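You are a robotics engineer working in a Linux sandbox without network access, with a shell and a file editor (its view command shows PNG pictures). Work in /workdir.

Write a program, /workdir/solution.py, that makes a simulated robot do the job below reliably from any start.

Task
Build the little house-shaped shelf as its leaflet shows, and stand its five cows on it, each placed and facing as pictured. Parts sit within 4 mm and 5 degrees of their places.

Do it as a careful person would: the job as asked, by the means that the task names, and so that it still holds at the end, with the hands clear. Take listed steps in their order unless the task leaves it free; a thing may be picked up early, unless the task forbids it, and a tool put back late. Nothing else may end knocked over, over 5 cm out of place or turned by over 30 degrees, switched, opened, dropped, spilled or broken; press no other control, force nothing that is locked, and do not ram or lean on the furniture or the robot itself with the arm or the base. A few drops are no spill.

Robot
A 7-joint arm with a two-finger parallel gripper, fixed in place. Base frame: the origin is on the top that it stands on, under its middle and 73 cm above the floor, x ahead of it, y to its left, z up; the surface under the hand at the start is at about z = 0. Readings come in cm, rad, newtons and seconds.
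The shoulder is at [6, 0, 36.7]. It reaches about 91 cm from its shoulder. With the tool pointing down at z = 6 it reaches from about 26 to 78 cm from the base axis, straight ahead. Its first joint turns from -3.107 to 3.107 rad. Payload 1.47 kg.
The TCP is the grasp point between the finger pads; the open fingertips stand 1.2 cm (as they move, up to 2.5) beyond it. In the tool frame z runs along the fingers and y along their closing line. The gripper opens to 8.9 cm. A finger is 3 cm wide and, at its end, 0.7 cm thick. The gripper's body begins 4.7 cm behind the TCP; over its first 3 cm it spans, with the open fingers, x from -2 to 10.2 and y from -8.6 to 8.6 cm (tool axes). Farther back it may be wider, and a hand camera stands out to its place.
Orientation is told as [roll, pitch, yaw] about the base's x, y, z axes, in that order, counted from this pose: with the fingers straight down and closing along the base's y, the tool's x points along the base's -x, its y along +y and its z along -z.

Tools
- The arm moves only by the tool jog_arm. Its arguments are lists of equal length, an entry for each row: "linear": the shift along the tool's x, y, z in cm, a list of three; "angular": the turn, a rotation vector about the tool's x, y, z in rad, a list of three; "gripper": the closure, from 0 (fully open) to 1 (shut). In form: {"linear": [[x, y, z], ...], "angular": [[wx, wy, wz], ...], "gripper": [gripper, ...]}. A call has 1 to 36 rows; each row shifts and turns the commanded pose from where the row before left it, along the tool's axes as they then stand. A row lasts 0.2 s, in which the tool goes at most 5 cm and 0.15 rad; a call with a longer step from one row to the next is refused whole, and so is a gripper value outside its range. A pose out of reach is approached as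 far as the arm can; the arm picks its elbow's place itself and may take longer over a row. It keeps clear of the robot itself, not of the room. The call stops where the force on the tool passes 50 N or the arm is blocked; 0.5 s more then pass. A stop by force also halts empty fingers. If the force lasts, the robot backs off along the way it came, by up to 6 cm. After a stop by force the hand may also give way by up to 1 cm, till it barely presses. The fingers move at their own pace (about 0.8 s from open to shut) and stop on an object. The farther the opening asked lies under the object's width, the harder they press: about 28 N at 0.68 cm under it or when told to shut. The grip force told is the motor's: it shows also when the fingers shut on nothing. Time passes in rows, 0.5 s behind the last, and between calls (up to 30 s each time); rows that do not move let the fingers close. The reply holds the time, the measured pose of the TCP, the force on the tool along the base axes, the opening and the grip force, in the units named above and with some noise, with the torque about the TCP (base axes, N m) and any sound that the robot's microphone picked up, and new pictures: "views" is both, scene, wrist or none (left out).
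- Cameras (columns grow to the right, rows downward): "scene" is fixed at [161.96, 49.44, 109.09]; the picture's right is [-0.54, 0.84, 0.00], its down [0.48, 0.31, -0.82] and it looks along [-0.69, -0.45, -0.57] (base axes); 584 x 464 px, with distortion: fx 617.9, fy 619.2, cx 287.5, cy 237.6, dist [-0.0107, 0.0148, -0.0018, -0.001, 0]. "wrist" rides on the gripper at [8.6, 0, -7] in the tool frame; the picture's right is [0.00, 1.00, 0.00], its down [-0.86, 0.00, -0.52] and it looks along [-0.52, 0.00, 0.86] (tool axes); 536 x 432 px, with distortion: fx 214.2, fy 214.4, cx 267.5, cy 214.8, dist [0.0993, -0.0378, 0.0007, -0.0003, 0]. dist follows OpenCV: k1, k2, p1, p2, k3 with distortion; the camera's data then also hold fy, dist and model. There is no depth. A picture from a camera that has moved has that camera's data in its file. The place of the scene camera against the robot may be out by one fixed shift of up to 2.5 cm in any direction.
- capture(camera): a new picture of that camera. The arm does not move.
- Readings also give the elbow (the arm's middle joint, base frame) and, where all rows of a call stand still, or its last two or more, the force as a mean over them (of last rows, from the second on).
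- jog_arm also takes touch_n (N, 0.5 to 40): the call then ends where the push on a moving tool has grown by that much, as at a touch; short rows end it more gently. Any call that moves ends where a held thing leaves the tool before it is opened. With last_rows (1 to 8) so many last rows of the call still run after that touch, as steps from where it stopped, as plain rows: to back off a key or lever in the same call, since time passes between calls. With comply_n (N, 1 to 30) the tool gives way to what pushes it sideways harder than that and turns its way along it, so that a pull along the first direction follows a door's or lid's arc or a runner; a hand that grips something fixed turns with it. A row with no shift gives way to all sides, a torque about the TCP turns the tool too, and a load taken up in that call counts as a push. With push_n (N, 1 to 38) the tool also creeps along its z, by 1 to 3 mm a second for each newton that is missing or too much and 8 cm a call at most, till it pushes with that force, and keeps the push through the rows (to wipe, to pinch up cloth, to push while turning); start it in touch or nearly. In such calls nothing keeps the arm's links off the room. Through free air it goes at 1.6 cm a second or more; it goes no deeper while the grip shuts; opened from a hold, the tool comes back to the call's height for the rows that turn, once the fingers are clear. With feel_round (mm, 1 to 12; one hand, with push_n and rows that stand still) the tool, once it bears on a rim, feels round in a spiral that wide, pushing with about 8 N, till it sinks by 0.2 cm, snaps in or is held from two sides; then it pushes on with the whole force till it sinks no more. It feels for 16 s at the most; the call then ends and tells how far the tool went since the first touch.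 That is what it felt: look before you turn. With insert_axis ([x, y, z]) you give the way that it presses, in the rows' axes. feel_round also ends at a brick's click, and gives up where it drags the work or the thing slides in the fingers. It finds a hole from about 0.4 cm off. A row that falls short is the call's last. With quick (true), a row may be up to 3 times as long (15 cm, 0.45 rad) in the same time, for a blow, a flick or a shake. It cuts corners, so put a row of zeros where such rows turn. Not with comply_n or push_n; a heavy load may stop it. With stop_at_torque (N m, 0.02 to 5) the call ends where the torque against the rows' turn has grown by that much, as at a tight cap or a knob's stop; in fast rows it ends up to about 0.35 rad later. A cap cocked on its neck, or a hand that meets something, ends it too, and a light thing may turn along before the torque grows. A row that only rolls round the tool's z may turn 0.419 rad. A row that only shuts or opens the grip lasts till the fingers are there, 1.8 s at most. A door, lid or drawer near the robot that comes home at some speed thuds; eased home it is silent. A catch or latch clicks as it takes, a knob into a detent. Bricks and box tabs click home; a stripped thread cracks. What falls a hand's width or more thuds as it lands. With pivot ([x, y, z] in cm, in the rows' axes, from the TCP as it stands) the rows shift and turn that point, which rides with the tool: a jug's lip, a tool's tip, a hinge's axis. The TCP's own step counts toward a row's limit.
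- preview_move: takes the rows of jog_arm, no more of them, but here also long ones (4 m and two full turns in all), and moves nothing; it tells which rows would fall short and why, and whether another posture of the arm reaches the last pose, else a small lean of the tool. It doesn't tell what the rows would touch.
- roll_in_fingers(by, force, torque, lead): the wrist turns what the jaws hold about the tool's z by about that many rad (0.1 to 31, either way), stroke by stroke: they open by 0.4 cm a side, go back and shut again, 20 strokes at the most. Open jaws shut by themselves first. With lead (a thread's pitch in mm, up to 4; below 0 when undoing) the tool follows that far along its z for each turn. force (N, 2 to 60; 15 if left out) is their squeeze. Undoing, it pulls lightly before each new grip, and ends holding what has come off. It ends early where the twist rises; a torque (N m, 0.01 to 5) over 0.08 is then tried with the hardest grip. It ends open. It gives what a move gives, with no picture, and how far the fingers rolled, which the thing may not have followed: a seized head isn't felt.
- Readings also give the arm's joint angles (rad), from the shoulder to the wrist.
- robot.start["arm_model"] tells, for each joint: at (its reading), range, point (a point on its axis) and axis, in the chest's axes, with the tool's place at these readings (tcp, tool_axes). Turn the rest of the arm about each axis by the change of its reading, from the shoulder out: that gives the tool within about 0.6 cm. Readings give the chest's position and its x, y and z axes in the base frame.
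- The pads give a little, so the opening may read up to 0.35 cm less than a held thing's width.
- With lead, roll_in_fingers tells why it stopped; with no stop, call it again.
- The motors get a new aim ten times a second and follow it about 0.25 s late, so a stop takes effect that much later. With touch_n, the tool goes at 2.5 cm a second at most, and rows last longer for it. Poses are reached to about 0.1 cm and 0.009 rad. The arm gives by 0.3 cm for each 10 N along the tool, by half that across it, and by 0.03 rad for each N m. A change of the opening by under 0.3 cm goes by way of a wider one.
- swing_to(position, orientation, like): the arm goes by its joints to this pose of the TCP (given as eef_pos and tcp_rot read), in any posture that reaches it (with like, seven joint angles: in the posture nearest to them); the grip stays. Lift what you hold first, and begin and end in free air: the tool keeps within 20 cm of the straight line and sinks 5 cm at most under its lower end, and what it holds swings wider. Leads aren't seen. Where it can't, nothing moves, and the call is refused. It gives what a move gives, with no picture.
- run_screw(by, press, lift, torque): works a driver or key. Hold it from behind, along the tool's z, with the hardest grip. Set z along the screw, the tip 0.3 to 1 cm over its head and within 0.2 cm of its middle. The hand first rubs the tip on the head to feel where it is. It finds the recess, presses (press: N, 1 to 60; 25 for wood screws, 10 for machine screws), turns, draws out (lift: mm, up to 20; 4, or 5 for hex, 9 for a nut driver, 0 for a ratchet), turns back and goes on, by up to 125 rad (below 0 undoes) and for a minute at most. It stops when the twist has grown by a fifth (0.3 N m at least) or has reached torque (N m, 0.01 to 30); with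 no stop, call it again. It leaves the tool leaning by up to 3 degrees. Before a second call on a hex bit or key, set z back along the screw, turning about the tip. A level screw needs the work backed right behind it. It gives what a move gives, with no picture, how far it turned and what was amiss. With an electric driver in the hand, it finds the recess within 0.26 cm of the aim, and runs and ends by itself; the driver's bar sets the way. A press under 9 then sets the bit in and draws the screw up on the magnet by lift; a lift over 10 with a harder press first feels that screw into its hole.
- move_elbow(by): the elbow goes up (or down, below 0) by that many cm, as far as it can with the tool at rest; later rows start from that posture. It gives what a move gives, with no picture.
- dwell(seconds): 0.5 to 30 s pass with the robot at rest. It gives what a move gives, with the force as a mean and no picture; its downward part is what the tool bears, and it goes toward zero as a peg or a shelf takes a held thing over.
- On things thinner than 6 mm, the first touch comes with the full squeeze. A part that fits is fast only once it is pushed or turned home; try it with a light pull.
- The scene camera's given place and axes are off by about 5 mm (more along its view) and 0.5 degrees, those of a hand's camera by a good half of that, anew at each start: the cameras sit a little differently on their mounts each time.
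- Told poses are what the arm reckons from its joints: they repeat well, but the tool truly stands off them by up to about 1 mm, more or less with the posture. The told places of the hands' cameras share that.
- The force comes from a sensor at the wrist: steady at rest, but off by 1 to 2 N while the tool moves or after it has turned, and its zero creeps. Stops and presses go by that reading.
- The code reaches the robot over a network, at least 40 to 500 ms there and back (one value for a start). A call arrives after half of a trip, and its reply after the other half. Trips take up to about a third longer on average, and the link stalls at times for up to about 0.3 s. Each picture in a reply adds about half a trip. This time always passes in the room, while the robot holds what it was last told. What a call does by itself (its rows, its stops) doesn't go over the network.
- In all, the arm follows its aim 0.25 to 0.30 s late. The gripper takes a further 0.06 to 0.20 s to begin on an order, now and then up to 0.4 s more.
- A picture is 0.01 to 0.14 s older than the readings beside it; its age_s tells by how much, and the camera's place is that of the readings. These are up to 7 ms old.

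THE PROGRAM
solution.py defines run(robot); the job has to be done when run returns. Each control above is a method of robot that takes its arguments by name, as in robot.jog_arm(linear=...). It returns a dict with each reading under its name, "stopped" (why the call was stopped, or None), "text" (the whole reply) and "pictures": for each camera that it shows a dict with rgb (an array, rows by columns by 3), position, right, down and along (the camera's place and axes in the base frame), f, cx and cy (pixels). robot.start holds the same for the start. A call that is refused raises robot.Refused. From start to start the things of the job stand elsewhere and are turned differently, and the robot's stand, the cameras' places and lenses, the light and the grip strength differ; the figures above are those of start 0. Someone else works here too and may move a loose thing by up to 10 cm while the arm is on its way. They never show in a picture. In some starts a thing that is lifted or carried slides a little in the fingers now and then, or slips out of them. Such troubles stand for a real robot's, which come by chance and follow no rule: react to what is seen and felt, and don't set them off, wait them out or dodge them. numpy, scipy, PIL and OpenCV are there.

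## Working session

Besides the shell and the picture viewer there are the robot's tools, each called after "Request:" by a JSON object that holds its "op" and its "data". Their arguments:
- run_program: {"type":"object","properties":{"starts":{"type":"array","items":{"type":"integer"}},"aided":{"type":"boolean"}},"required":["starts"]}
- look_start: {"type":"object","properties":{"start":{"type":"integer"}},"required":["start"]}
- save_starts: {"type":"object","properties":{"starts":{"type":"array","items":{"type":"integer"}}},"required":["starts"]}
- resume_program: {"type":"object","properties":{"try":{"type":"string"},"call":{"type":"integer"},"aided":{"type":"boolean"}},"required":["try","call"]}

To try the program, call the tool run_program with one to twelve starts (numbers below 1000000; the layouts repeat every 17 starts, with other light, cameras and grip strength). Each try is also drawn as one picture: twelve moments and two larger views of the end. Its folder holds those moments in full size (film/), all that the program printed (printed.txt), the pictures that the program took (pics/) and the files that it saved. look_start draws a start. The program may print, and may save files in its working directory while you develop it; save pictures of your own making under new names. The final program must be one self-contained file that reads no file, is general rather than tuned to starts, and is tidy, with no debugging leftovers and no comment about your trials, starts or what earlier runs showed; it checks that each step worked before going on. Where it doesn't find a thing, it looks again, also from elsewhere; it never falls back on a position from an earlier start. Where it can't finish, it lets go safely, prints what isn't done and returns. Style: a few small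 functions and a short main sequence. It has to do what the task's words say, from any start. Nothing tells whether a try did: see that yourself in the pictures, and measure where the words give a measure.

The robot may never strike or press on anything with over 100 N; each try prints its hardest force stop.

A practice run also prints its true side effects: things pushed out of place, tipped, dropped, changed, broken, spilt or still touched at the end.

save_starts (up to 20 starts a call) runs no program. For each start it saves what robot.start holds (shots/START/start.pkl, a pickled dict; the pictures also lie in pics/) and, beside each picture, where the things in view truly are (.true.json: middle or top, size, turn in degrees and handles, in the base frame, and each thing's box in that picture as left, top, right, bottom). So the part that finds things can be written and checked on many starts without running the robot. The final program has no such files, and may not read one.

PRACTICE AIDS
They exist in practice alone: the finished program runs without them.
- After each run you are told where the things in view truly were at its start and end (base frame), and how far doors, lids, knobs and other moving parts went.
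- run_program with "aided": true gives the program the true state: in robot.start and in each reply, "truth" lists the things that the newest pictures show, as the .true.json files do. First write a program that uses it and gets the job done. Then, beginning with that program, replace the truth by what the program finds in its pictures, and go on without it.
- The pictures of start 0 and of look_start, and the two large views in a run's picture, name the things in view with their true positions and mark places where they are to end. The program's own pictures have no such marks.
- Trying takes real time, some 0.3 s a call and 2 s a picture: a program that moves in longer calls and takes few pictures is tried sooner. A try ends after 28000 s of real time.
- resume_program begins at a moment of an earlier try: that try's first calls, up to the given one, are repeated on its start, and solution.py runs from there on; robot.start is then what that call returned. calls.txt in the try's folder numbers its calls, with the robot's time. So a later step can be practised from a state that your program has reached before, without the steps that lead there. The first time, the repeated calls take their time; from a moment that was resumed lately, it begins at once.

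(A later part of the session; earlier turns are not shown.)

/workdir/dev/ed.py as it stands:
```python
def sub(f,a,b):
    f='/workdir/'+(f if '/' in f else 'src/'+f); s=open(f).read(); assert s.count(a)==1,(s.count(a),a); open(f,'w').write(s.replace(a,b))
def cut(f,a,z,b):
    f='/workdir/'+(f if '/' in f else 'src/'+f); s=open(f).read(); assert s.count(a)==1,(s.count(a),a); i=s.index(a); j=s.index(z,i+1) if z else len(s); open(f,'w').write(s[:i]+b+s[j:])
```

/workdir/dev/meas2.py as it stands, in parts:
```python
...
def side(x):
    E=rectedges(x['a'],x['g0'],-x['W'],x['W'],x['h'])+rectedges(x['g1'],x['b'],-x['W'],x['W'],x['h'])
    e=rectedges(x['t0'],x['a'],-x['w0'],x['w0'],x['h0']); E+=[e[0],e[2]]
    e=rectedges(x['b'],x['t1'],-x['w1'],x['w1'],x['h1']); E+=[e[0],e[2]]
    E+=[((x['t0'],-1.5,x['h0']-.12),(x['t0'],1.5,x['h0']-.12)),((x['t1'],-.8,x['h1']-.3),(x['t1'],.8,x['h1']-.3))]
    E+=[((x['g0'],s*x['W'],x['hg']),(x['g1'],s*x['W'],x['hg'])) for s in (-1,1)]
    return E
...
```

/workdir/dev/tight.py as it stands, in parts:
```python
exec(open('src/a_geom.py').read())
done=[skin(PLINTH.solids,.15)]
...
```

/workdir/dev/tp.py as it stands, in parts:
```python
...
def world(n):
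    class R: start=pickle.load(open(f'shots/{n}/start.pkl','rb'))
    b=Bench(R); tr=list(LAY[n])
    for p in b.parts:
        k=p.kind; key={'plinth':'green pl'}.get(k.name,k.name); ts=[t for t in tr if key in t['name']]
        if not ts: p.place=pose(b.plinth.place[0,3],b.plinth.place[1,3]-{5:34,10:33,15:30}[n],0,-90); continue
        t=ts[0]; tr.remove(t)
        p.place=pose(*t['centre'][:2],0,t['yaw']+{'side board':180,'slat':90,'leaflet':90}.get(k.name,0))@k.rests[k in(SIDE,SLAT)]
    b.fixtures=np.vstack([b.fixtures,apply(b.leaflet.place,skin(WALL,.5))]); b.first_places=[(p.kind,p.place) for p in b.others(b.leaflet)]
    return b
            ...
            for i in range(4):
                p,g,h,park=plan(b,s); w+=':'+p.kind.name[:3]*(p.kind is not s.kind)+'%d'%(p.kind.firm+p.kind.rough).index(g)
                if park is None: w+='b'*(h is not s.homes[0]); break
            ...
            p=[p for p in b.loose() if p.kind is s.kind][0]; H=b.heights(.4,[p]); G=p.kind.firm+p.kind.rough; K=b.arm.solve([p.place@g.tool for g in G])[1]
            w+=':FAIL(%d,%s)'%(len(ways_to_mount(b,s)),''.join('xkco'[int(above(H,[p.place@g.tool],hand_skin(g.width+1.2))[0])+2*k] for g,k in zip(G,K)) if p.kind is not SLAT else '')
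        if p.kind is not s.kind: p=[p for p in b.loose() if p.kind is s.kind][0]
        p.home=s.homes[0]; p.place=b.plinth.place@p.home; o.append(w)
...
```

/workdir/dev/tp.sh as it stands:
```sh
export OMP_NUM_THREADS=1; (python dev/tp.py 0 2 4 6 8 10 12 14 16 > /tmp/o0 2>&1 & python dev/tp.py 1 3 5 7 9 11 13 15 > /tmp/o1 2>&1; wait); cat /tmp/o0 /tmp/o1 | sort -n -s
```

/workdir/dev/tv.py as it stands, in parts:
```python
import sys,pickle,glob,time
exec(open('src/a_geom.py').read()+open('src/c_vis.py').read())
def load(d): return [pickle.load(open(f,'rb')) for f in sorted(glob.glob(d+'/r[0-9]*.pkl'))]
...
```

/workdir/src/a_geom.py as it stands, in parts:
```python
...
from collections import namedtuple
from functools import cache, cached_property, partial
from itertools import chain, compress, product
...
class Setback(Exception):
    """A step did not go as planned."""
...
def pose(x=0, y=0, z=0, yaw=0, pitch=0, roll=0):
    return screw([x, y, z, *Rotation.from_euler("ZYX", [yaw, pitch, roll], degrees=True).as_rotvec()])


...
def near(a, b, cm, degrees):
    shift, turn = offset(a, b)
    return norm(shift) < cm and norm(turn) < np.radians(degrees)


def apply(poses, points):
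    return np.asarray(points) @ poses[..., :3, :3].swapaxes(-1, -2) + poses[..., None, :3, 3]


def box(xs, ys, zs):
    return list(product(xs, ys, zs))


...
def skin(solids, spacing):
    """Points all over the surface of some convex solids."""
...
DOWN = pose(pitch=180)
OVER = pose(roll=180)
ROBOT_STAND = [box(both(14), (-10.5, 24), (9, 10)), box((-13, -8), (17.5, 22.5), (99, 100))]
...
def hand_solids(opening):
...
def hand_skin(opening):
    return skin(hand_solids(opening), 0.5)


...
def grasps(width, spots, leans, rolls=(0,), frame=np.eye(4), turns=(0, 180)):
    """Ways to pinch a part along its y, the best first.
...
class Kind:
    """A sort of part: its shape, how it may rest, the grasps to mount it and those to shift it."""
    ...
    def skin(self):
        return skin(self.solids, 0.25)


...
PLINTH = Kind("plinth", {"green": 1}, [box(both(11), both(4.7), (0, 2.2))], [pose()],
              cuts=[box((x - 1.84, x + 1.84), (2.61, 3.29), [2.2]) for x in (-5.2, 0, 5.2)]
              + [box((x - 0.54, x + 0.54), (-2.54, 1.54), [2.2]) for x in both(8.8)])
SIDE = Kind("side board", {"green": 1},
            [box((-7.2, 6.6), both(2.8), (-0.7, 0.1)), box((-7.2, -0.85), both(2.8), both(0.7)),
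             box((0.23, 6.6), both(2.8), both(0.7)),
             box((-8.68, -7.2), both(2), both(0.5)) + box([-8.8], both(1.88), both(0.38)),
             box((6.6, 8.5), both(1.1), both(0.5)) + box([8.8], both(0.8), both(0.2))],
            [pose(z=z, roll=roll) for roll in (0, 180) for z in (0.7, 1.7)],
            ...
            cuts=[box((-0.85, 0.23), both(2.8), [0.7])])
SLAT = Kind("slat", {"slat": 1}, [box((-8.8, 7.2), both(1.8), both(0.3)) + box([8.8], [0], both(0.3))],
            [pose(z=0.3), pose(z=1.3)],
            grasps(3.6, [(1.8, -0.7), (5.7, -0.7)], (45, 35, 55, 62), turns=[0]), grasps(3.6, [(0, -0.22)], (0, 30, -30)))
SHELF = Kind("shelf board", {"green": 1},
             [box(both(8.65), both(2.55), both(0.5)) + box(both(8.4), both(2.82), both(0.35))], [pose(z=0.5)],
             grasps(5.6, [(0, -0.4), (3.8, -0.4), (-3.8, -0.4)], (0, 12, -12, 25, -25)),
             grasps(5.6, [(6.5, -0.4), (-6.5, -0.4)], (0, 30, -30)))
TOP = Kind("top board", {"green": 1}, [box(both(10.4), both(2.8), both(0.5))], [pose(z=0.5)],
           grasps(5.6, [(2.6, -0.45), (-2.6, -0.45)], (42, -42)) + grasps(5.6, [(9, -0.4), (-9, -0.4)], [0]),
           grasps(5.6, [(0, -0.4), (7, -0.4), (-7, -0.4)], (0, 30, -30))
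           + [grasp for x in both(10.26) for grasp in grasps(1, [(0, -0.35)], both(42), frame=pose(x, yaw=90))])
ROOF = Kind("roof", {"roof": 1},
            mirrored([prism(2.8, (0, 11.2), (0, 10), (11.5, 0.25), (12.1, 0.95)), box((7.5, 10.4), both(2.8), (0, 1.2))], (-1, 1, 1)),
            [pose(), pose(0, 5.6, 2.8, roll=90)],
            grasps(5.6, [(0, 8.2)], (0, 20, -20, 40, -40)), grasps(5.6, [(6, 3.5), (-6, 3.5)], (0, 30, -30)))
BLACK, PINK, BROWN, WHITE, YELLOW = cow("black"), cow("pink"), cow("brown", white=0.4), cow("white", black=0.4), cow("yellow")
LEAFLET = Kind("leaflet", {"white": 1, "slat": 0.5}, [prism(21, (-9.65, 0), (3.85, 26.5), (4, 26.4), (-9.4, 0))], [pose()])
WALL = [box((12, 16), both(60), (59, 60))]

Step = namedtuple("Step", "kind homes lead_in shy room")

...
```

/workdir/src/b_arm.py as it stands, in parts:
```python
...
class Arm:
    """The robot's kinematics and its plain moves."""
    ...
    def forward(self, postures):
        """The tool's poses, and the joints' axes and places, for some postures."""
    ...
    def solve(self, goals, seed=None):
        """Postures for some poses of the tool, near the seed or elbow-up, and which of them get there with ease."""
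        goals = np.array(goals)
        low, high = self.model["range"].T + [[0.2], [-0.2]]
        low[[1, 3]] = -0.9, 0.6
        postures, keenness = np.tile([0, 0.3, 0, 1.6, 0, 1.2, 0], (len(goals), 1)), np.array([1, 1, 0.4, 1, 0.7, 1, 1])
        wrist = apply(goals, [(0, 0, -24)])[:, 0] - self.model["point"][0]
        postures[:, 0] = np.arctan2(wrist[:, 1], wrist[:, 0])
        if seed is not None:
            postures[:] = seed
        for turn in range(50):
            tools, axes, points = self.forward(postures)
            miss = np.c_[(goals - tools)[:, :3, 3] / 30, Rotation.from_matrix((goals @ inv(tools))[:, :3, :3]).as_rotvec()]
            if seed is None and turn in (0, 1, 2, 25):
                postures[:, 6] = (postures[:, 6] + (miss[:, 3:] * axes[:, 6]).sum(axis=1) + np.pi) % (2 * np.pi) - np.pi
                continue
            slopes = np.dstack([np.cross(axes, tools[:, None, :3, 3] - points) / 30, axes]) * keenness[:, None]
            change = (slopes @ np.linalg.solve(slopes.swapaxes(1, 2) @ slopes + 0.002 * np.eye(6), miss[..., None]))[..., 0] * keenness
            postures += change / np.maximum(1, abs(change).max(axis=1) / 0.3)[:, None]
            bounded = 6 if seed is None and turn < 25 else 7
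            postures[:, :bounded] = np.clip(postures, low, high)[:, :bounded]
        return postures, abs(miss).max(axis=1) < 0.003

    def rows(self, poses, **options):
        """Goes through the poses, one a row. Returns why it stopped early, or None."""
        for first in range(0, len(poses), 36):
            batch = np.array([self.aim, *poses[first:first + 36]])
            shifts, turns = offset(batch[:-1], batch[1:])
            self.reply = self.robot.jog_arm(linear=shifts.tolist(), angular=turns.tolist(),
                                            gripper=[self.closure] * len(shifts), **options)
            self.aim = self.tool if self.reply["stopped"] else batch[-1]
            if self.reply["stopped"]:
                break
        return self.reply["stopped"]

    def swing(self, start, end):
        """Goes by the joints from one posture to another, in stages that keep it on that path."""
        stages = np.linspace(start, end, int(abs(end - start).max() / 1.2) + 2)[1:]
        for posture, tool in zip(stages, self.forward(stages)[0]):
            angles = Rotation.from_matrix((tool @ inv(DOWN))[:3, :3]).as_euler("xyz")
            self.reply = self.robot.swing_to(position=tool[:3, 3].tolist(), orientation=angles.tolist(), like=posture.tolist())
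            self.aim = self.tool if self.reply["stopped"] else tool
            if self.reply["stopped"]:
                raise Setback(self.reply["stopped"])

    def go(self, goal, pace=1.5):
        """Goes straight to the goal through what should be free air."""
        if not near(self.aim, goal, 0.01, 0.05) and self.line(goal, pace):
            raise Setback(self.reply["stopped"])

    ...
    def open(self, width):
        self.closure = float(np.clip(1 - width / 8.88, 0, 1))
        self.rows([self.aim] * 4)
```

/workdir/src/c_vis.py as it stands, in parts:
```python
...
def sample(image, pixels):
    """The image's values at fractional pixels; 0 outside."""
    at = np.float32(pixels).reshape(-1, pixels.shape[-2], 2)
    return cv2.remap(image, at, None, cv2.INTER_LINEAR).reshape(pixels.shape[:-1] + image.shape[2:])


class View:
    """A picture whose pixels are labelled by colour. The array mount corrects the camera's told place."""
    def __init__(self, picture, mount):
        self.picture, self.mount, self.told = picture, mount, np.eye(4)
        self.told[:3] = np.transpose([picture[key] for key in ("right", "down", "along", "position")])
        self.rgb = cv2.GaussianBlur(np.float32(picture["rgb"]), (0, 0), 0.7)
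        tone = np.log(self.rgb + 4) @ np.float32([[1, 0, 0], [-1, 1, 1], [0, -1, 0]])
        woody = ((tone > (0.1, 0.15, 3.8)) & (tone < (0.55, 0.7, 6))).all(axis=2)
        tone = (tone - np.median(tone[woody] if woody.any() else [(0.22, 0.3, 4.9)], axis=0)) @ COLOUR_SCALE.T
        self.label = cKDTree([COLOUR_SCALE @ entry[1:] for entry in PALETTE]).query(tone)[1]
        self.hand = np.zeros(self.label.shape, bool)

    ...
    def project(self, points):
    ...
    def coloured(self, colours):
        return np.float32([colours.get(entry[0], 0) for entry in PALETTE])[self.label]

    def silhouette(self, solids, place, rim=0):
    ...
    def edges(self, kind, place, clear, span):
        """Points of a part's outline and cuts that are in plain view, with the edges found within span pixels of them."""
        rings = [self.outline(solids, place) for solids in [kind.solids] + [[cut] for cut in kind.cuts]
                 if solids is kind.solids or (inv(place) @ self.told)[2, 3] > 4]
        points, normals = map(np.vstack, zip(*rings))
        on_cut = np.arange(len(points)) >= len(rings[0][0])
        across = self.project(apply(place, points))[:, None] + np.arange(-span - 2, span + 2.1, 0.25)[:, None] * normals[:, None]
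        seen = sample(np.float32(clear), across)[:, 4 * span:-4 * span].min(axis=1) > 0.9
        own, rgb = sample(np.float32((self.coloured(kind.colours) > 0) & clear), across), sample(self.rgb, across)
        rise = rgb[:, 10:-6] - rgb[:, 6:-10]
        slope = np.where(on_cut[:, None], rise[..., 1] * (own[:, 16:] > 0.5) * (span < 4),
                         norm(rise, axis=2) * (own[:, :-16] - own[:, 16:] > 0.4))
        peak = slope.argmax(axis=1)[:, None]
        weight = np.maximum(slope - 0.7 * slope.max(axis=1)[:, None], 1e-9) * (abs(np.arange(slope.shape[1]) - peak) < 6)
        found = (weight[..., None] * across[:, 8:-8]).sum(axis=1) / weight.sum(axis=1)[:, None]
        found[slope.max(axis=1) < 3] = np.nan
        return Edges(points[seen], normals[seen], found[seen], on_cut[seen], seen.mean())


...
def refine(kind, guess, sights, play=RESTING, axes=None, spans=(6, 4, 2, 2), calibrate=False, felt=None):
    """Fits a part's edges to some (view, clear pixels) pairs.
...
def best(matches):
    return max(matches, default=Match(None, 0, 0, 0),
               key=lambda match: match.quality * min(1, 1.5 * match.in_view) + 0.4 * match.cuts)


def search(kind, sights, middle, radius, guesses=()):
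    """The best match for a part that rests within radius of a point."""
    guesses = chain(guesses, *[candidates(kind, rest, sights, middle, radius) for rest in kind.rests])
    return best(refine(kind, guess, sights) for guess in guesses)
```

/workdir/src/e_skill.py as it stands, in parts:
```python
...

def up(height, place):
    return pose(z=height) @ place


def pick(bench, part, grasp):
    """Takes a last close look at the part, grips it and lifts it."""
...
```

```bash
cd /workdir; cat > dev/p.py <<'E'
from ed import *
cut('a_geom.py','Step = namedtuple',None,'''Fit = namedtuple("Fit", "lead_in axes depth stride room")
Step = namedtuple("Step", "kind homes fit")


def step(kind, fit, x, y, z, yaws, pitch=0):
    """A part's place on the plinth, in each of the turns that look alike."""
    return Step(kind, [pose(x, y, z, yaw, pitch) for yaw in yaws], fit)


# How a part goes in: from the lead-in point, against the z of the axes, and so deep. The stride is
# how far apart two tries at the opening are, and room is what the hand needs around it.
MORTISE = Fit((0, 0, 4.5), pose(), 1.6, 0.1, 0.25)
SLOT = Fit((0, 1, 3), pose(), 1.6, 0.04, 0.1)
GROOVES = Fit((0, -8, 0), pose(roll=90), 5.6, 0.1, 1)
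TENONS = Fit((0, 0, 3.5), pose(), 2.2, 0.15, 0.1)
TENON_ENDS = Fit((0, 0, 2.5), pose(), 1.2, 0.15, 0.25)
STANDING = Fit((0, 0, 1.5), pose(), 0, 0, 0.25)

STEPS = [step(SIDE, MORTISE, -8.8, -0.5, 9.4, [180], -90), step(SIDE, MORTISE, 8.8, -0.5, 9.4, [0], -90),
         step(BLACK, STANDING, -4, -0.5, 4.59, [0]), step(PINK, STANDING, 4, -0.5, 4.59, [180]),
         step(SHELF, GROOVES, 0, -0.5, 9.1, [0, 180]),
         *[step(SLAT, SLOT, x, 2.95, 9.4, [90, -90], -90) for x in (-5.2, 5.2, 0)],
         step(BROWN, STANDING, -4, -0.5, 11.95, [0]), step(WHITE, STANDING, 4, -0.5, 11.95, [180]),
         step(TOP, TENONS, 0, -0.5, 16.5, [0, 180]),
         step(YELLOW, STANDING, 0, -0.5, 19.39, [0]),
         step(ROOF, TENON_ENDS, 0, -0.5, 17, [0, 180])]


''')
sub('a_geom.py','''grasps(5.6, [(0, 8.2)], (0, 20, -20, 40, -40)), grasps(5.6, [(6, 3.5), (-6, 3.5)], (0, 30, -30)))''','''grasps(5.6, [(0, 8.2)], (0, 20, -20, 40, -40)),
            grasps(5.6, [(6, 3.5), (-6, 3.5)], (0, 30, -30))
            + [grasp for x, slope in ((4.5, -139.7), (-4.5, -40.3))
               for grasp in grasps(0.92, [(0, -0.2)], (45, 55, 35), frame=pose(x, 0, 6.8, pitch=slope, roll=-90))])''')
sub('a_geom.py','Kind("slat", {"slat": 1}','Kind("slat", {"slat": 1, "black": 0.1, "white": 0.1}')
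sub('c_vis.py','''        rise = rgb[:, 10:-6] - rgb[:, 6:-10]
        slope = np.where(on_cut[:, None], rise[..., 1] * (own[:, 16:] > 0.5) * (span < 4),
                         norm(rise, axis=2) * (own[:, :-16] - own[:, 16:] > 0.4))
''','''        rise, inner, outer, close = rgb[:, 10:-6] - rgb[:, 6:-10], own[:, :-16], own[:, 16:], span < 4
        slope = np.where(on_cut[:, None], rise[..., 1] * outer * close,
                         norm(rise, axis=2) * np.maximum(inner - outer > 0.4, 0.4 * inner * close))
''')
sub('b_arm.py','''            if self.reply["stopped"]:
                break
''','''            if "left the tool" in (self.reply["stopped"] or ""):
                raise Setback("the part slipped out of the fingers")
            if self.reply["stopped"]:
                break
''')
sub('b_arm.py','''            self.reply = self.robot.swing_to(position=tool[:3, 3].tolist(), orientation=angles.tolist(), like=posture.tolist())
''','''            try:
                self.reply = self.robot.swing_to(position=tool[:3, 3].tolist(), orientation=angles.tolist(), like=posture.tolist())
            except self.robot.Refused as why:
                raise Setback(f"the arm refused a move: {why}") from why
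''')
sub('b_arm.py','''            slopes = np.dstack([np.cross(axes, tools[:, None, :3, 3] - points) / 30, axes]) * keenness[:, None]
            change = (slopes @ np.linalg.solve(slopes.swapaxes(1, 2) @ slopes + 0.002 * np.eye(6), miss[..., None]))[..., 0] * keenness
''','''            ease = np.where((postures == low) | (postures == high), 0.05, keenness)
            slopes = np.dstack([np.cross(axes, tools[:, None, :3, 3] - points) / 30, axes]) * ease[..., None]
            change = (slopes @ np.linalg.solve(slopes.swapaxes(1, 2) @ slopes + 0.002 * np.eye(6), miss[..., None]))[..., 0] * ease
''')
sub('b_arm.py','''        low[[1, 3]] = -0.9, 0.6
''','''        low[1:4], high[2] = (-0.9, -0.9, 0.55), 0.9
''')
sub('b_arm.py','for turn in range(50):','for turn in range(36):')
sub('b_arm.py','(0, 1, 2, 25)','(0, 1, 2, 18)')
sub('b_arm.py','turn < 25','turn < 18')
sub('b_arm.py','[[0.2], [-0.2]]','[[0.15], [-0.15]]')
sub('a_geom.py','def apply(','''def up(height, place):
    return pose(z=height) @ place


def apply(''')
E
python dev/p.py; cat > src/d_bench.py <<'E'
# ---------------------------------------------------------------- the work table

CELL = 0.2
SURE = 0.45


class Part:
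    """A thing on the table. Once it is mounted, home is its pose on the plinth."""

    def __init__(self, kind):
        self.kind, self.place, self.home = kind, None, None

    @property
    def points(self):
        return apply(self.place, self.kind.skin)


def cells(points):
    return tuple(np.moveaxis(np.clip(np.int32(points[..., :2] / CELL + 600), 0, 1199), -1, 0))


def height_map(points, margin):
    """How high some points stand over each cell of the table, widened and raised by the margin."""
    heights = np.zeros((1200, 1200), np.float32)
    np.maximum.at(heights, cells(points), np.float32(points[:, 2] + margin))
    return cv2.dilate(heights, cv2.getStructuringElement(cv2.MORPH_ELLIPSE, (2 * round(margin / CELL) + 1,) * 2))


def above(heights, poses, body):
    """For each pose, whether all of the body's points stay above the height map."""
    return np.array([(points[:, 2] > heights[cells(points)]).all() for points in (apply(place, body) for place in poses)], bool)


class Bench:
    """Keeps track of where the parts are, and moves the hand among them."""

    def __init__(self, robot):
        self.arm, self.mount = Arm(robot), np.zeros(6)
        self.parts = [Part(kind) for kind in (PLINTH, LEAFLET, ROOF, TOP, SHELF, SIDE, SIDE, SLAT, SLAT, SLAT,
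                                              YELLOW, PINK, BROWN, WHITE, BLACK)]
        self.plinth, self.leaflet = self.parts[:2]
        self.fixtures, self.racks, self.bare = skin(ROBOT_STAND, 0.4), [], None
        self.held, self.in_hand = None, None

    def others(self, *left_out):
        return [part for part in self.parts if part.place is not None and part not in (self.held, *left_out)]

    def house(self):
        return [part for part in self.parts if part.home is not None]

    def loose(self):
        return [part for part in self.others(self.plinth, self.leaflet) if part.home is None]

    def move(self, part, place):
        part.place = place
        for member in self.house() if part is self.plinth else ():
            member.place = place @ member.home

    def heights(self, margin, left_out=()):
        return height_map(np.vstack([self.fixtures] + [part.points for part in self.others(*left_out)]), margin)

    def can_reach(self, tools, opening, heights):
        """Which poses of the tool are clear of everything and in reach, also from a little above."""
        good = above(heights, tools, hand_skin(opening))
        for lift in (0, 5):
            if good.any():
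                good[good] = self.arm.solve(up(lift, np.array(tools)[good]))[1]
        return good

    def travel_over(self, goal, opening=None):
        """Goes up and across to above the goal, no higher than the things in between demand."""
        arm, heights = self.arm, np.maximum(self.heights(2), 1.5)
        body = np.vstack([hand_skin(arm.opening), hand_skin(opening or arm.opening)])[::3]
        if self.held:
            body = np.vstack([body, apply(self.in_hand, self.held.kind.skin[::5])])
        lifts = np.array([pose(z=z) for z in range(40)])
        rise, fall = arm.solve(lifts @ arm.aim, arm.joints)[0], arm.solve(lifts @ goal, arm.solve([goal])[0][0])[0]
        for level in range(0, 56, 2):
            i, j = np.int32(np.clip([level - arm.aim[2, 3], level - goal[2, 3]], 0, 39))
            path = arm.forward(np.linspace(rise[i], fall[j], 60))[0]
            if above(heights, path, body).all():
                arm.go(path[0] if i else arm.aim, 2.5)
                if opening:
                    arm.open(opening)
                return arm.swing(rise[i], fall[j])
        raise Setback("there is no free way for the hand")

    def travel(self, goal, opening=None):
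        self.travel_over(goal, opening)
        self.arm.go(goal, 2.5)

    def view(self):
        arm = self.arm
        arm.rows([arm.aim], views="wrist")
        view = View(arm.reply["pictures"]["wrist"], self.mount)
        view.robot = view.silhouette(hand_solids(arm.opening)[:8], arm.tool, 4) | view.silhouette(ROBOT_STAND[:1], pose(), 2)
        view.robot[355:] = True
        return view

    def look_at(self, point, distance, bearing=0, leans=(20, 0, 35)):
        """A picture of a point from about that far. At bearing 0 the camera is on the hand's outer side."""
        tools = [pose(*point, outward(point) + 180 + bearing + turn, lean) @ pose(z=distance + back) @ DOWN
                 for back, turn, lean in product((0, 8, 20, 35), (0, 30, -30, 70, -70), leans)]
        for tool in compress(tools, self.can_reach(tools, self.arm.opening, self.heights(3))):
            with suppress(Setback):
                self.travel(tool)
                return self.view()
        raise Setback("there is no place to look from")

    def sights(self, part, views, place=None):
        """Pairs each view with its pixels where nothing hides the part or may be taken for it."""
        result = []
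        for view in views:
            hidden, depths = view.robot.copy(), None if place is None else view.depths(part.kind, place)
            for other in self.others(part):
                matters = place is None or other.kind.colours == part.kind.colours or view.depths(other.kind, other.place) < depths
                hidden |= view.silhouette(other.kind.solids, other.place, 1) & matters
            if self.held not in (None, part):
                hidden |= view.silhouette(self.held.kind.solids, self.arm.tool @ self.in_hand, 2)
            result.append((view, ~hidden))
        return result

    def find(self, part, views, middle, radius):
        """Searches the views for a part; notes its place and tells whether it is there."""
        match = search(part.kind, self.sights(part, views), middle, radius, [] if part.place is None else [part.place])
        if match.quality > SURE and match.in_view > 0.3:
            self.move(part, match.place)
            return True
        return False

    def check(self, part, view, place, axes=None, leaps=(), **freedom):
        """Fits a part that should be close to the given place, or else a leap (in the axes) away from it."""
        sights = self.sights(part, [view], place)
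        match = refine(part.kind, place, sights, axes=axes, **freedom)
        if match.quality < 0.7:
            other = best(refine(part.kind, axes @ leap @ inv(axes) @ place, sights, axes=axes, **freedom) for leap in leaps)
            if other.quality > match.quality + 0.15:
                return other
        return match

    def follow_plinth(self, view):
        """The plinth slides easily, so each picture of it updates its place."""
        plinth = self.plinth
        match = self.check(plinth, view, plinth.place, plinth.place, [pose(x, y) for x, y in product((-1.2, 0, 1.2), repeat=2)],
                           play=(0.15, 0.15, 0.001, 0.001, 0.001, 0.015))
        if match.quality > SURE:
            self.move(plinth, match.place)
        elif match.in_view > 0.15:
            raise Setback("the plinth is not where it was")

    def notice_changes(self, view):
        """Follows the loose parts near the hand that the view shows to have moved."""
        for part in self.loose():
            if near(part.place, self.arm.tool, 25, 181):
                match = self.check(part, view, part.place)
                if match.quality < SURE / 2 and match.in_view > 0.5:
                    self.find(part, [view], part.place[:3, 3], 12)

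    def seek(self, part, middle):
        """Looks for a part close up, first at the given point and then farther and farther from it."""
        ring = [apply(pose(*middle[:2], yaw=yaw), [(reach, 0, 1)])[0] for reach in (16, 36) for yaw in range(0, 360, 1440 // reach)]
        looks, views = [((*middle[:2], 1), 15, bearing) for bearing in (0, 100, -100)], []
        for point, distance, bearing in looks + [(point, 24, 0) for point in ring if 22 < norm(point) < 88]:
            views.append(self.look_at(point, distance, bearing))
            if self.find(part, views[-3:], np.array(point), distance):
                return
        raise Setback(f"the {part.kind.name} is nowhere to be seen")


def outward(point):
    """The direction, in degrees, from the shoulder to a point."""
    return np.degrees(np.arctan2(point[1], point[0] - 6))


def overview(bench):
    """Pictures from high above the place where the fixed camera shows green parts, and that place."""
    arm, views = bench.arm, []
    scene = View(arm.robot.start["pictures"]["scene"], np.zeros(6))
    ground = np.array(box(range(-85, 86), range(-85, 86), [1]))
    green = ground[(sample(scene.coloured(PLINTH.colours), scene.project(ground)) > 0.9) & (norm(ground, axis=1) < 85)]
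    middle = np.median(green, axis=0) if len(green) > 50 else arm.tool[:3, 3]
    arm.go(up(41 - arm.aim[2, 3], arm.aim), 3)
    for turn in (-50, -20, 10, 40):
        bench.travel(pose(6, yaw=outward(middle) + turn) @ pose(42, 0, 41, 180, 26) @ DOWN)
        views.append(bench.view())
    return views, middle


def bare_table(bench, views):
    """Points of the table, between the robot and the kit's outermost parts, where no foreign thing lies."""
    frame = bench.leaflet.place
    kit = apply(inv(frame), np.vstack([part.points for part in bench.loose()]))
    front = min(kit[:, 0].min(), inv(frame)[0, 3])
    points = apply(frame, box(np.arange(front, kit[:, 0].max()), np.arange(kit[:, 1].min(), kit[:, 1].max()), [0]))
    foreign = [sample(view.coloured({"roof": 1, "blue": 1, "black": 1, "green": 1}) * clear, view.project(points))
               for view, clear in bench.sights(None, views)]
    return points[np.sum(foreign, axis=0) < len(views) / 2, :2]


def survey(bench):
    """Finds the plinth, calibrates the hand camera on it, and finds everything else."""
    (views, middle), plinth, leaflet = overview(bench), bench.plinth, bench.leaflet
    leaflet.place = search(LEAFLET, bench.sights(leaflet, views), middle, 50).place
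    if leaflet.place is None:
        raise Setback("the leaflet is nowhere to be seen")
    bench.fixtures = np.vstack([bench.fixtures, apply(leaflet.place, skin(WALL, 0.5))])
    if not bench.find(plinth, views, middle, 50):
        bench.seek(plinth, middle)
    for bearing, distance, lean in ((-100, 18, 35), (-20, 14, 0), (50, 14, 30), (130, 18, 5)):
        views.append(bench.look_at(plinth.place[:3, 3], distance, bearing, (lean, 15)))
    sights = bench.sights(plinth, views)
    plinth.place = refine(PLINTH, plinth.place, sights, calibrate=True).place
    plinth.place = best(refine(PLINTH, plinth.place @ pose(yaw=yaw), sights) for yaw in (0, 180)).place
    for part in [part for part in bench.parts[2:] if not bench.find(part, views, plinth.place[:3, 3], 60)]:
        bench.seek(part, plinth.place[:3, 3])
    bench.racks = [(part.kind, part.place) for part in bench.parts if part.kind in (SIDE, SLAT)]
    bench.bare = cKDTree(bare_table(bench, views[:4]))


E
cat > src/d_plan.py <<'E'
# ---------------------------------------------------------------- planning

PLAY_AT_PICKING, PLAY_AT_RELEASE = 1.2, 0.5
ROOMY, TIGHT = 1.2, 0.4

Move = namedtuple("Move", "part grasp home parking")


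def room_in_house(bench, tool, width):
    """How far the opened hand, at this pose in the plinth's frame, stays from what is built so far."""
    house = np.vstack([PLINTH.skin] + [apply(member.home, member.kind.skin) for member in bench.house()])
    points = apply(inv(tool), house)
    faces = [ConvexHull(solid).equations for solid in hand_solids(width + PLAY_AT_RELEASE)]
    return min((face[:, :3] @ points.T + face[:, 3:]).max(axis=0).min() for face in faces)


def ways_to_mount(bench, step):
    """For each grasp with which the hand fits into the house as it now stands, the home to take the part to."""
    ways = [(grasp, home) for grasp, home in product(step.kind.firm, step.homes)
            if room_in_house(bench, home @ grasp.tool, grasp.width) > step.fit.room]
    heights = bench.heights(1, [bench.plinth, *bench.house()])
    for shift in (pose(), pose(*step.fit.lead_in)):
        tools = [bench.plinth.place @ shift @ home @ grasp.tool for grasp, home in ways]
        ways = list(compress(ways, bench.can_reach(tools, 6, heights)))
    return dict(ways)


def takes(bench, grasp, places, heights):
    """At which of these places the hand can take a part, or put it down, with this grasp."""
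    return bench.can_reach(np.reshape(places, (-1, 4, 4)) @ grasp.tool, grasp.width + PLAY_AT_PICKING, heights)


def parking_places(bench, part):
    """Free places on the battens and on the table where a part can be put down, the best first."""
    for (kind, place), yaw in product(bench.racks, (0, 180)):
        if kind is part.kind and not any(near(place, other.place, 5, 181) for other in bench.others(part)):
            yield place @ pose(yaw=yaw)
    taken = [part.points for part in bench.others(part)] + [apply(place, kind.skin) for kind, place in bench.racks]
    taken = cKDTree(np.vstack([bench.fixtures, *taken])[::3, :2])
    spots = np.array([spot for spot in bench.bare.data[::7] if 26 < norm(spot) < 74])
    merit = np.minimum(taken.query(spots)[0], 12) - 0.05 * norm(spots - part.place[:2, 3], axis=1)
    rest = part.kind.rests[0] @ (OVER if part.place[2, 2] < -0.5 else pose())
    for spot, yaw in product(spots[np.argsort(-merit)[:60]], range(0, 360, 20)):
        place = pose(*spot, 0, yaw) @ rest
        points = apply(place, part.kind.skin[::20])[:, :2]
        if bench.bare.query(points)[0].max() < 1.5 and taken.query(points, distance_upper_bound=3)[0].min() > 2.2:
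            yield place


def parking_move(bench, part, options, places):
    """A move that takes the part, with one of the grasps, to the first of the places that the hand gets to; or None."""
    for margin in (ROOMY, TIGHT):
        heights = bench.heights(margin, [part])
        for grasp in options:
            for place in compress(places, takes(bench, grasp, places, heights)):
                return Move(part, grasp, None, place)
    return None


def approaches(bench, part):
    """For each grasp that only loose parts could hinder: the grasp, whether it is tight, and the parts in its way."""
    loose = [other for other in bench.loose() if other is not part and near(part.place, other.place, 35, 181)]
    maps = [height_map(other.points, TIGHT) for other in loose]
    fixed, roomy = bench.heights(TIGHT, bench.loose()), bench.heights(ROOMY, [part])
    for grasp in part.kind.firm + part.kind.rough:
        tools, hand = [part.place @ grasp.tool], hand_skin(grasp.width + PLAY_AT_PICKING)
        if takes(bench, grasp, part.place, fixed)[0]:
            yield grasp, not above(roomy, tools, hand)[0], [other for other, heights in zip(loose, maps) if not above(heights, tools, hand)[0]]


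def clear_away(bench, part, hand):
    """A move that takes a part out of the way of the hand, given as points; or None."""
    hand = cKDTree(hand[hand[:, 2] < part.points[:, 2].max() + 2, :2])
    free = sorted((way for way in approaches(bench, part) if not way[2]), key=lambda way: way[1])
    places = [place for place in parking_places(bench, part) if hand.query(apply(place, part.kind.skin[::50])[:, :2])[0].min() > 4]
    return parking_move(bench, part, [grasp for grasp, _, _ in free], places)


def plan(bench, step, failed):
    """The next move toward a step: the part goes home, or to where it is easier to take, or one in its way is put aside."""
    ways = ways_to_mount(bench, step)

    @cache
    def handy_places(part):
        places, heights = list(parking_places(bench, part)), bench.heights(ROOMY, [part])
        good = [takes(bench, grasp, places, heights) for grasp in ways if grasp not in failed]
        return list(compress(places, np.any(good, axis=0))) if good else []

    options = [(len(blockers) + 0.9 * (grasp not in ways) + 0.4 * tight + 0.5 * failed.count(grasp), part, grasp, blockers)
               for part in bench.loose() if part.kind is step.kind for grasp, tight, blockers in approaches(bench, part)]
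    for _, part, grasp, blockers in sorted(options, key=lambda option: (option[0], (step.kind.firm + step.kind.rough).index(option[2]))):
        move = Move(part, grasp, ways[grasp], None) if grasp in ways else parking_move(bench, part, [grasp], handy_places(part))
        if move and blockers:
            move = clear_away(bench, blockers[0], apply(part.place @ grasp.tool, hand_skin(grasp.width)))
        if move:
            return move
    raise Setback(f"the hand cannot get at the {step.kind.name}")


E
sed -i 's/self.hand = np.zeros/self.robot = np.zeros/' src/c_vis.py; sed -i 's/^from functools import cache, cached_property, partial/from contextlib import suppress\nfrom functools import cache, cached_property/' src/a_geom.py
cat > dev/p.py <<'E'
from ed import *
sub('dev/tp.py',"b.first_places=[(p.kind,p.place) for p in b.others(b.leaflet)]","b.racks=[(p.kind,p.place) for p in b.parts if p.kind in(SIDE,SLAT)]; v=View(R.start['pictures']['scene'],b.mount); v.label[:]=0; b.bare=cKDTree(bare_table(b,[v]))")
sub('dev/tp.py',"plan(b,s)","plan(b,s,[])")
cut('dev/tp.py',"            w+=':FAIL","        if p.kind is not s.kind","            w+=':FAIL%s'%[s.kind.firm.index(g) for g in ways_to_mount(b,s)]\n")
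E
python dev/p.py; time sh dev/tp.sh
```

```text
0 18 sid:3 sid:6 bla:2 pin:1 she:1b sla:0b sla:roo0P:0b sla:9P:0b bro:46P:3 whi:4 top:35P:1b yel:3 roo:0b
1 15 sid:0 sid:0 bla:1 pin:1 she:1b sla:0b sla:0b sla:0b bro:4P:3 whi:7 top:2b yel:0 roo:0b
2 17 sid:2 sid:4 bla:14 pin:1 she:1b sla:roo0P:0b sla:0b sla:0b bro:0P:3 whi:7 top:0b yel:1 roo:0b
3 13 sid:16P:0 sid:21P:0 bla:1 pin:13 she:1b sla:0b sla:0b sla:0b bro:3 whi:4 top:0b yel:0 roo:0b
4 16 sid:16P:3 sid:FAIL[0, 1, 4, 5, 6, 8, 9, 10, 11, 12, 13, 14, 15] bla:1 pin:14 she:1b sla:0b sla:0b sla:0b bro:0P:3 whi:4 top:2b yel:0 roo:0b
5 23 sid:16P:3 sid:16P:0 bla:1 pin:1 she:1b sla:0b sla:0b sla:1b bro:0P:3 whi:1P:7 top:0b yel:0 roo:0b
6 22 sid:0 sid:0 bla:60P:11 pin:11 she:1b sla:0b sla:0b sla:0b bro:2P:3 whi:0P:19 top:0b yel:0 roo:0b
7 28 sid:0 sid:4 bla:2 pin:4 she:1b sla:roo0P:0b sla:1b sla:8P:0b bro:32P:18 whi:4 top:0b yel:30P:0 roo:0b
8 21 sid:3 sid:16P:0 bla:1 pin:1 she:1b sla:0b sla:8P:0b sla:9P:0b bro:4P:3 whi:0P:19 top:1b yel:0 roo:0b
9 18 sid:0 sid:0 bla:4 pin:1 she:1b sla:FAIL[0, 2, 3, 4, 5, 6, 7] sla:8P:1b sla:10P:1b bro:0P:3 whi:4 top:0b yel:0 roo:3b
10 18 sid:0 sid:16P:0 bla:2 pin:5P:1 she:1b sla:0b sla:0b sla:1b bro:3 whi:19 top:0b yel:0 roo:0b
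11 15 sid:0 sid:0 bla:1 pin:1 she:1b sla:1b sla:8P:1b sla:8P:1b bro:13P:6 whi:7 top:0b yel:1 roo:2b
12 13 sid:16P:0 sid:FAIL[0, 1, 4, 5, 6, 8, 9, 10, 11, 12, 13, 14, 15] bla:1 pin:1 she:1b sla:2b sla:0b sla:0b bro:6 whi:4 top:2b yel:0 roo:0b
13 12 sid:0 sid:0 bla:1 pin:11 she:10b sla:0b sla:0b sla:1b bro:3 whi:19 top:1b yel:1 roo:1b
14 14 sid:0 sid:3P:6 bla:13 pin:1 she:5b sla:0b sla:9P:1b sla:9P:1b bro:3 whi:19 top:0b yel:3 roo:0b
15 25 sid:0 sid:FAIL[0, 1, 4, 5, 8, 9, 10, 11, 12, 13, 14, 15] bla:1 pin:FAIL[1, 2, 3, 4, 6, 7, 8, 9, 11, 12, 13, 14] she:1b sla:FAIL[] sla:0b sla:5 bro:3 whi:4 top:0 yel:62P:0 roo:0b
16 19 sid:16P:0 sid:16P:0 bla:2 pin:1 she:1b sla:0b sla:9P:0b sla:9P:0b bro:3 whi:31P:4 top:2b yel:0 roo:0b
real	2m43.188s
user	5m7.889s
sys	0m4.005s
```

```bash
cd /workdir; ls; ls src dev; wc -l src/*.py dev/*.py; cat mk.sh
```

```text
dev
mk.sh
pics
runs
shots
solution.py
src
start0
v
dev:
base.py
c0.npy
col.py
col2.py
cowfit.py
cowfit2.py
e1.py
e2.py
e3.py
e4.py
e5.py
ed.py
hook.py
kin.py
lay.py
layouts.pkl
leaf.py
leaf2.py
leaf3.py
lg.sh
maps.py
meas.py
meas2.py
ov.py
p.py
t1.py
t2.py
tight.py
tp.py
tp.sh
tv.py
vis.py
zoom.py

src:
a_geom.py
b_arm.py
c_vis.py
d_bench.py
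d_plan.py
e_skill.py
  225 src/a_geom.py
  101 src/b_arm.py
  180 src/c_vis.py
  219 src/d_bench.py
   99 src/d_plan.py
  107 src/e_skill.py
   32 dev/base.py
   20 dev/col.py
   30 dev/col2.py
   41 dev/cowfit.py
   43 dev/cowfit2.py
   24 dev/e1.py
   20 dev/e2.py
   26 dev/e3.py
   16 dev/e4.py
   28 dev/e5.py
    4 dev/ed.py
   40 dev/hook.py
   66 dev/kin.py
   12 dev/lay.py
   10 dev/leaf.py
   50 dev/leaf2.py
   53 dev/leaf3.py
    9 dev/maps.py
   51 dev/meas.py
   36 dev/meas2.py
   32 dev/ov.py
    4 dev/p.py
   14 dev/t1.py
   13 dev/t2.py
   12 dev/tight.py
   29 dev/tp.py
   31 dev/tv.py
   15 dev/vis.py
   14 dev/zoom.py
 1706 total
cd /workdir; cat src/*.py dev/hook.py "$@" > solution.py; python -c "import ast;ast.parse(open('solution.py').read())"
```

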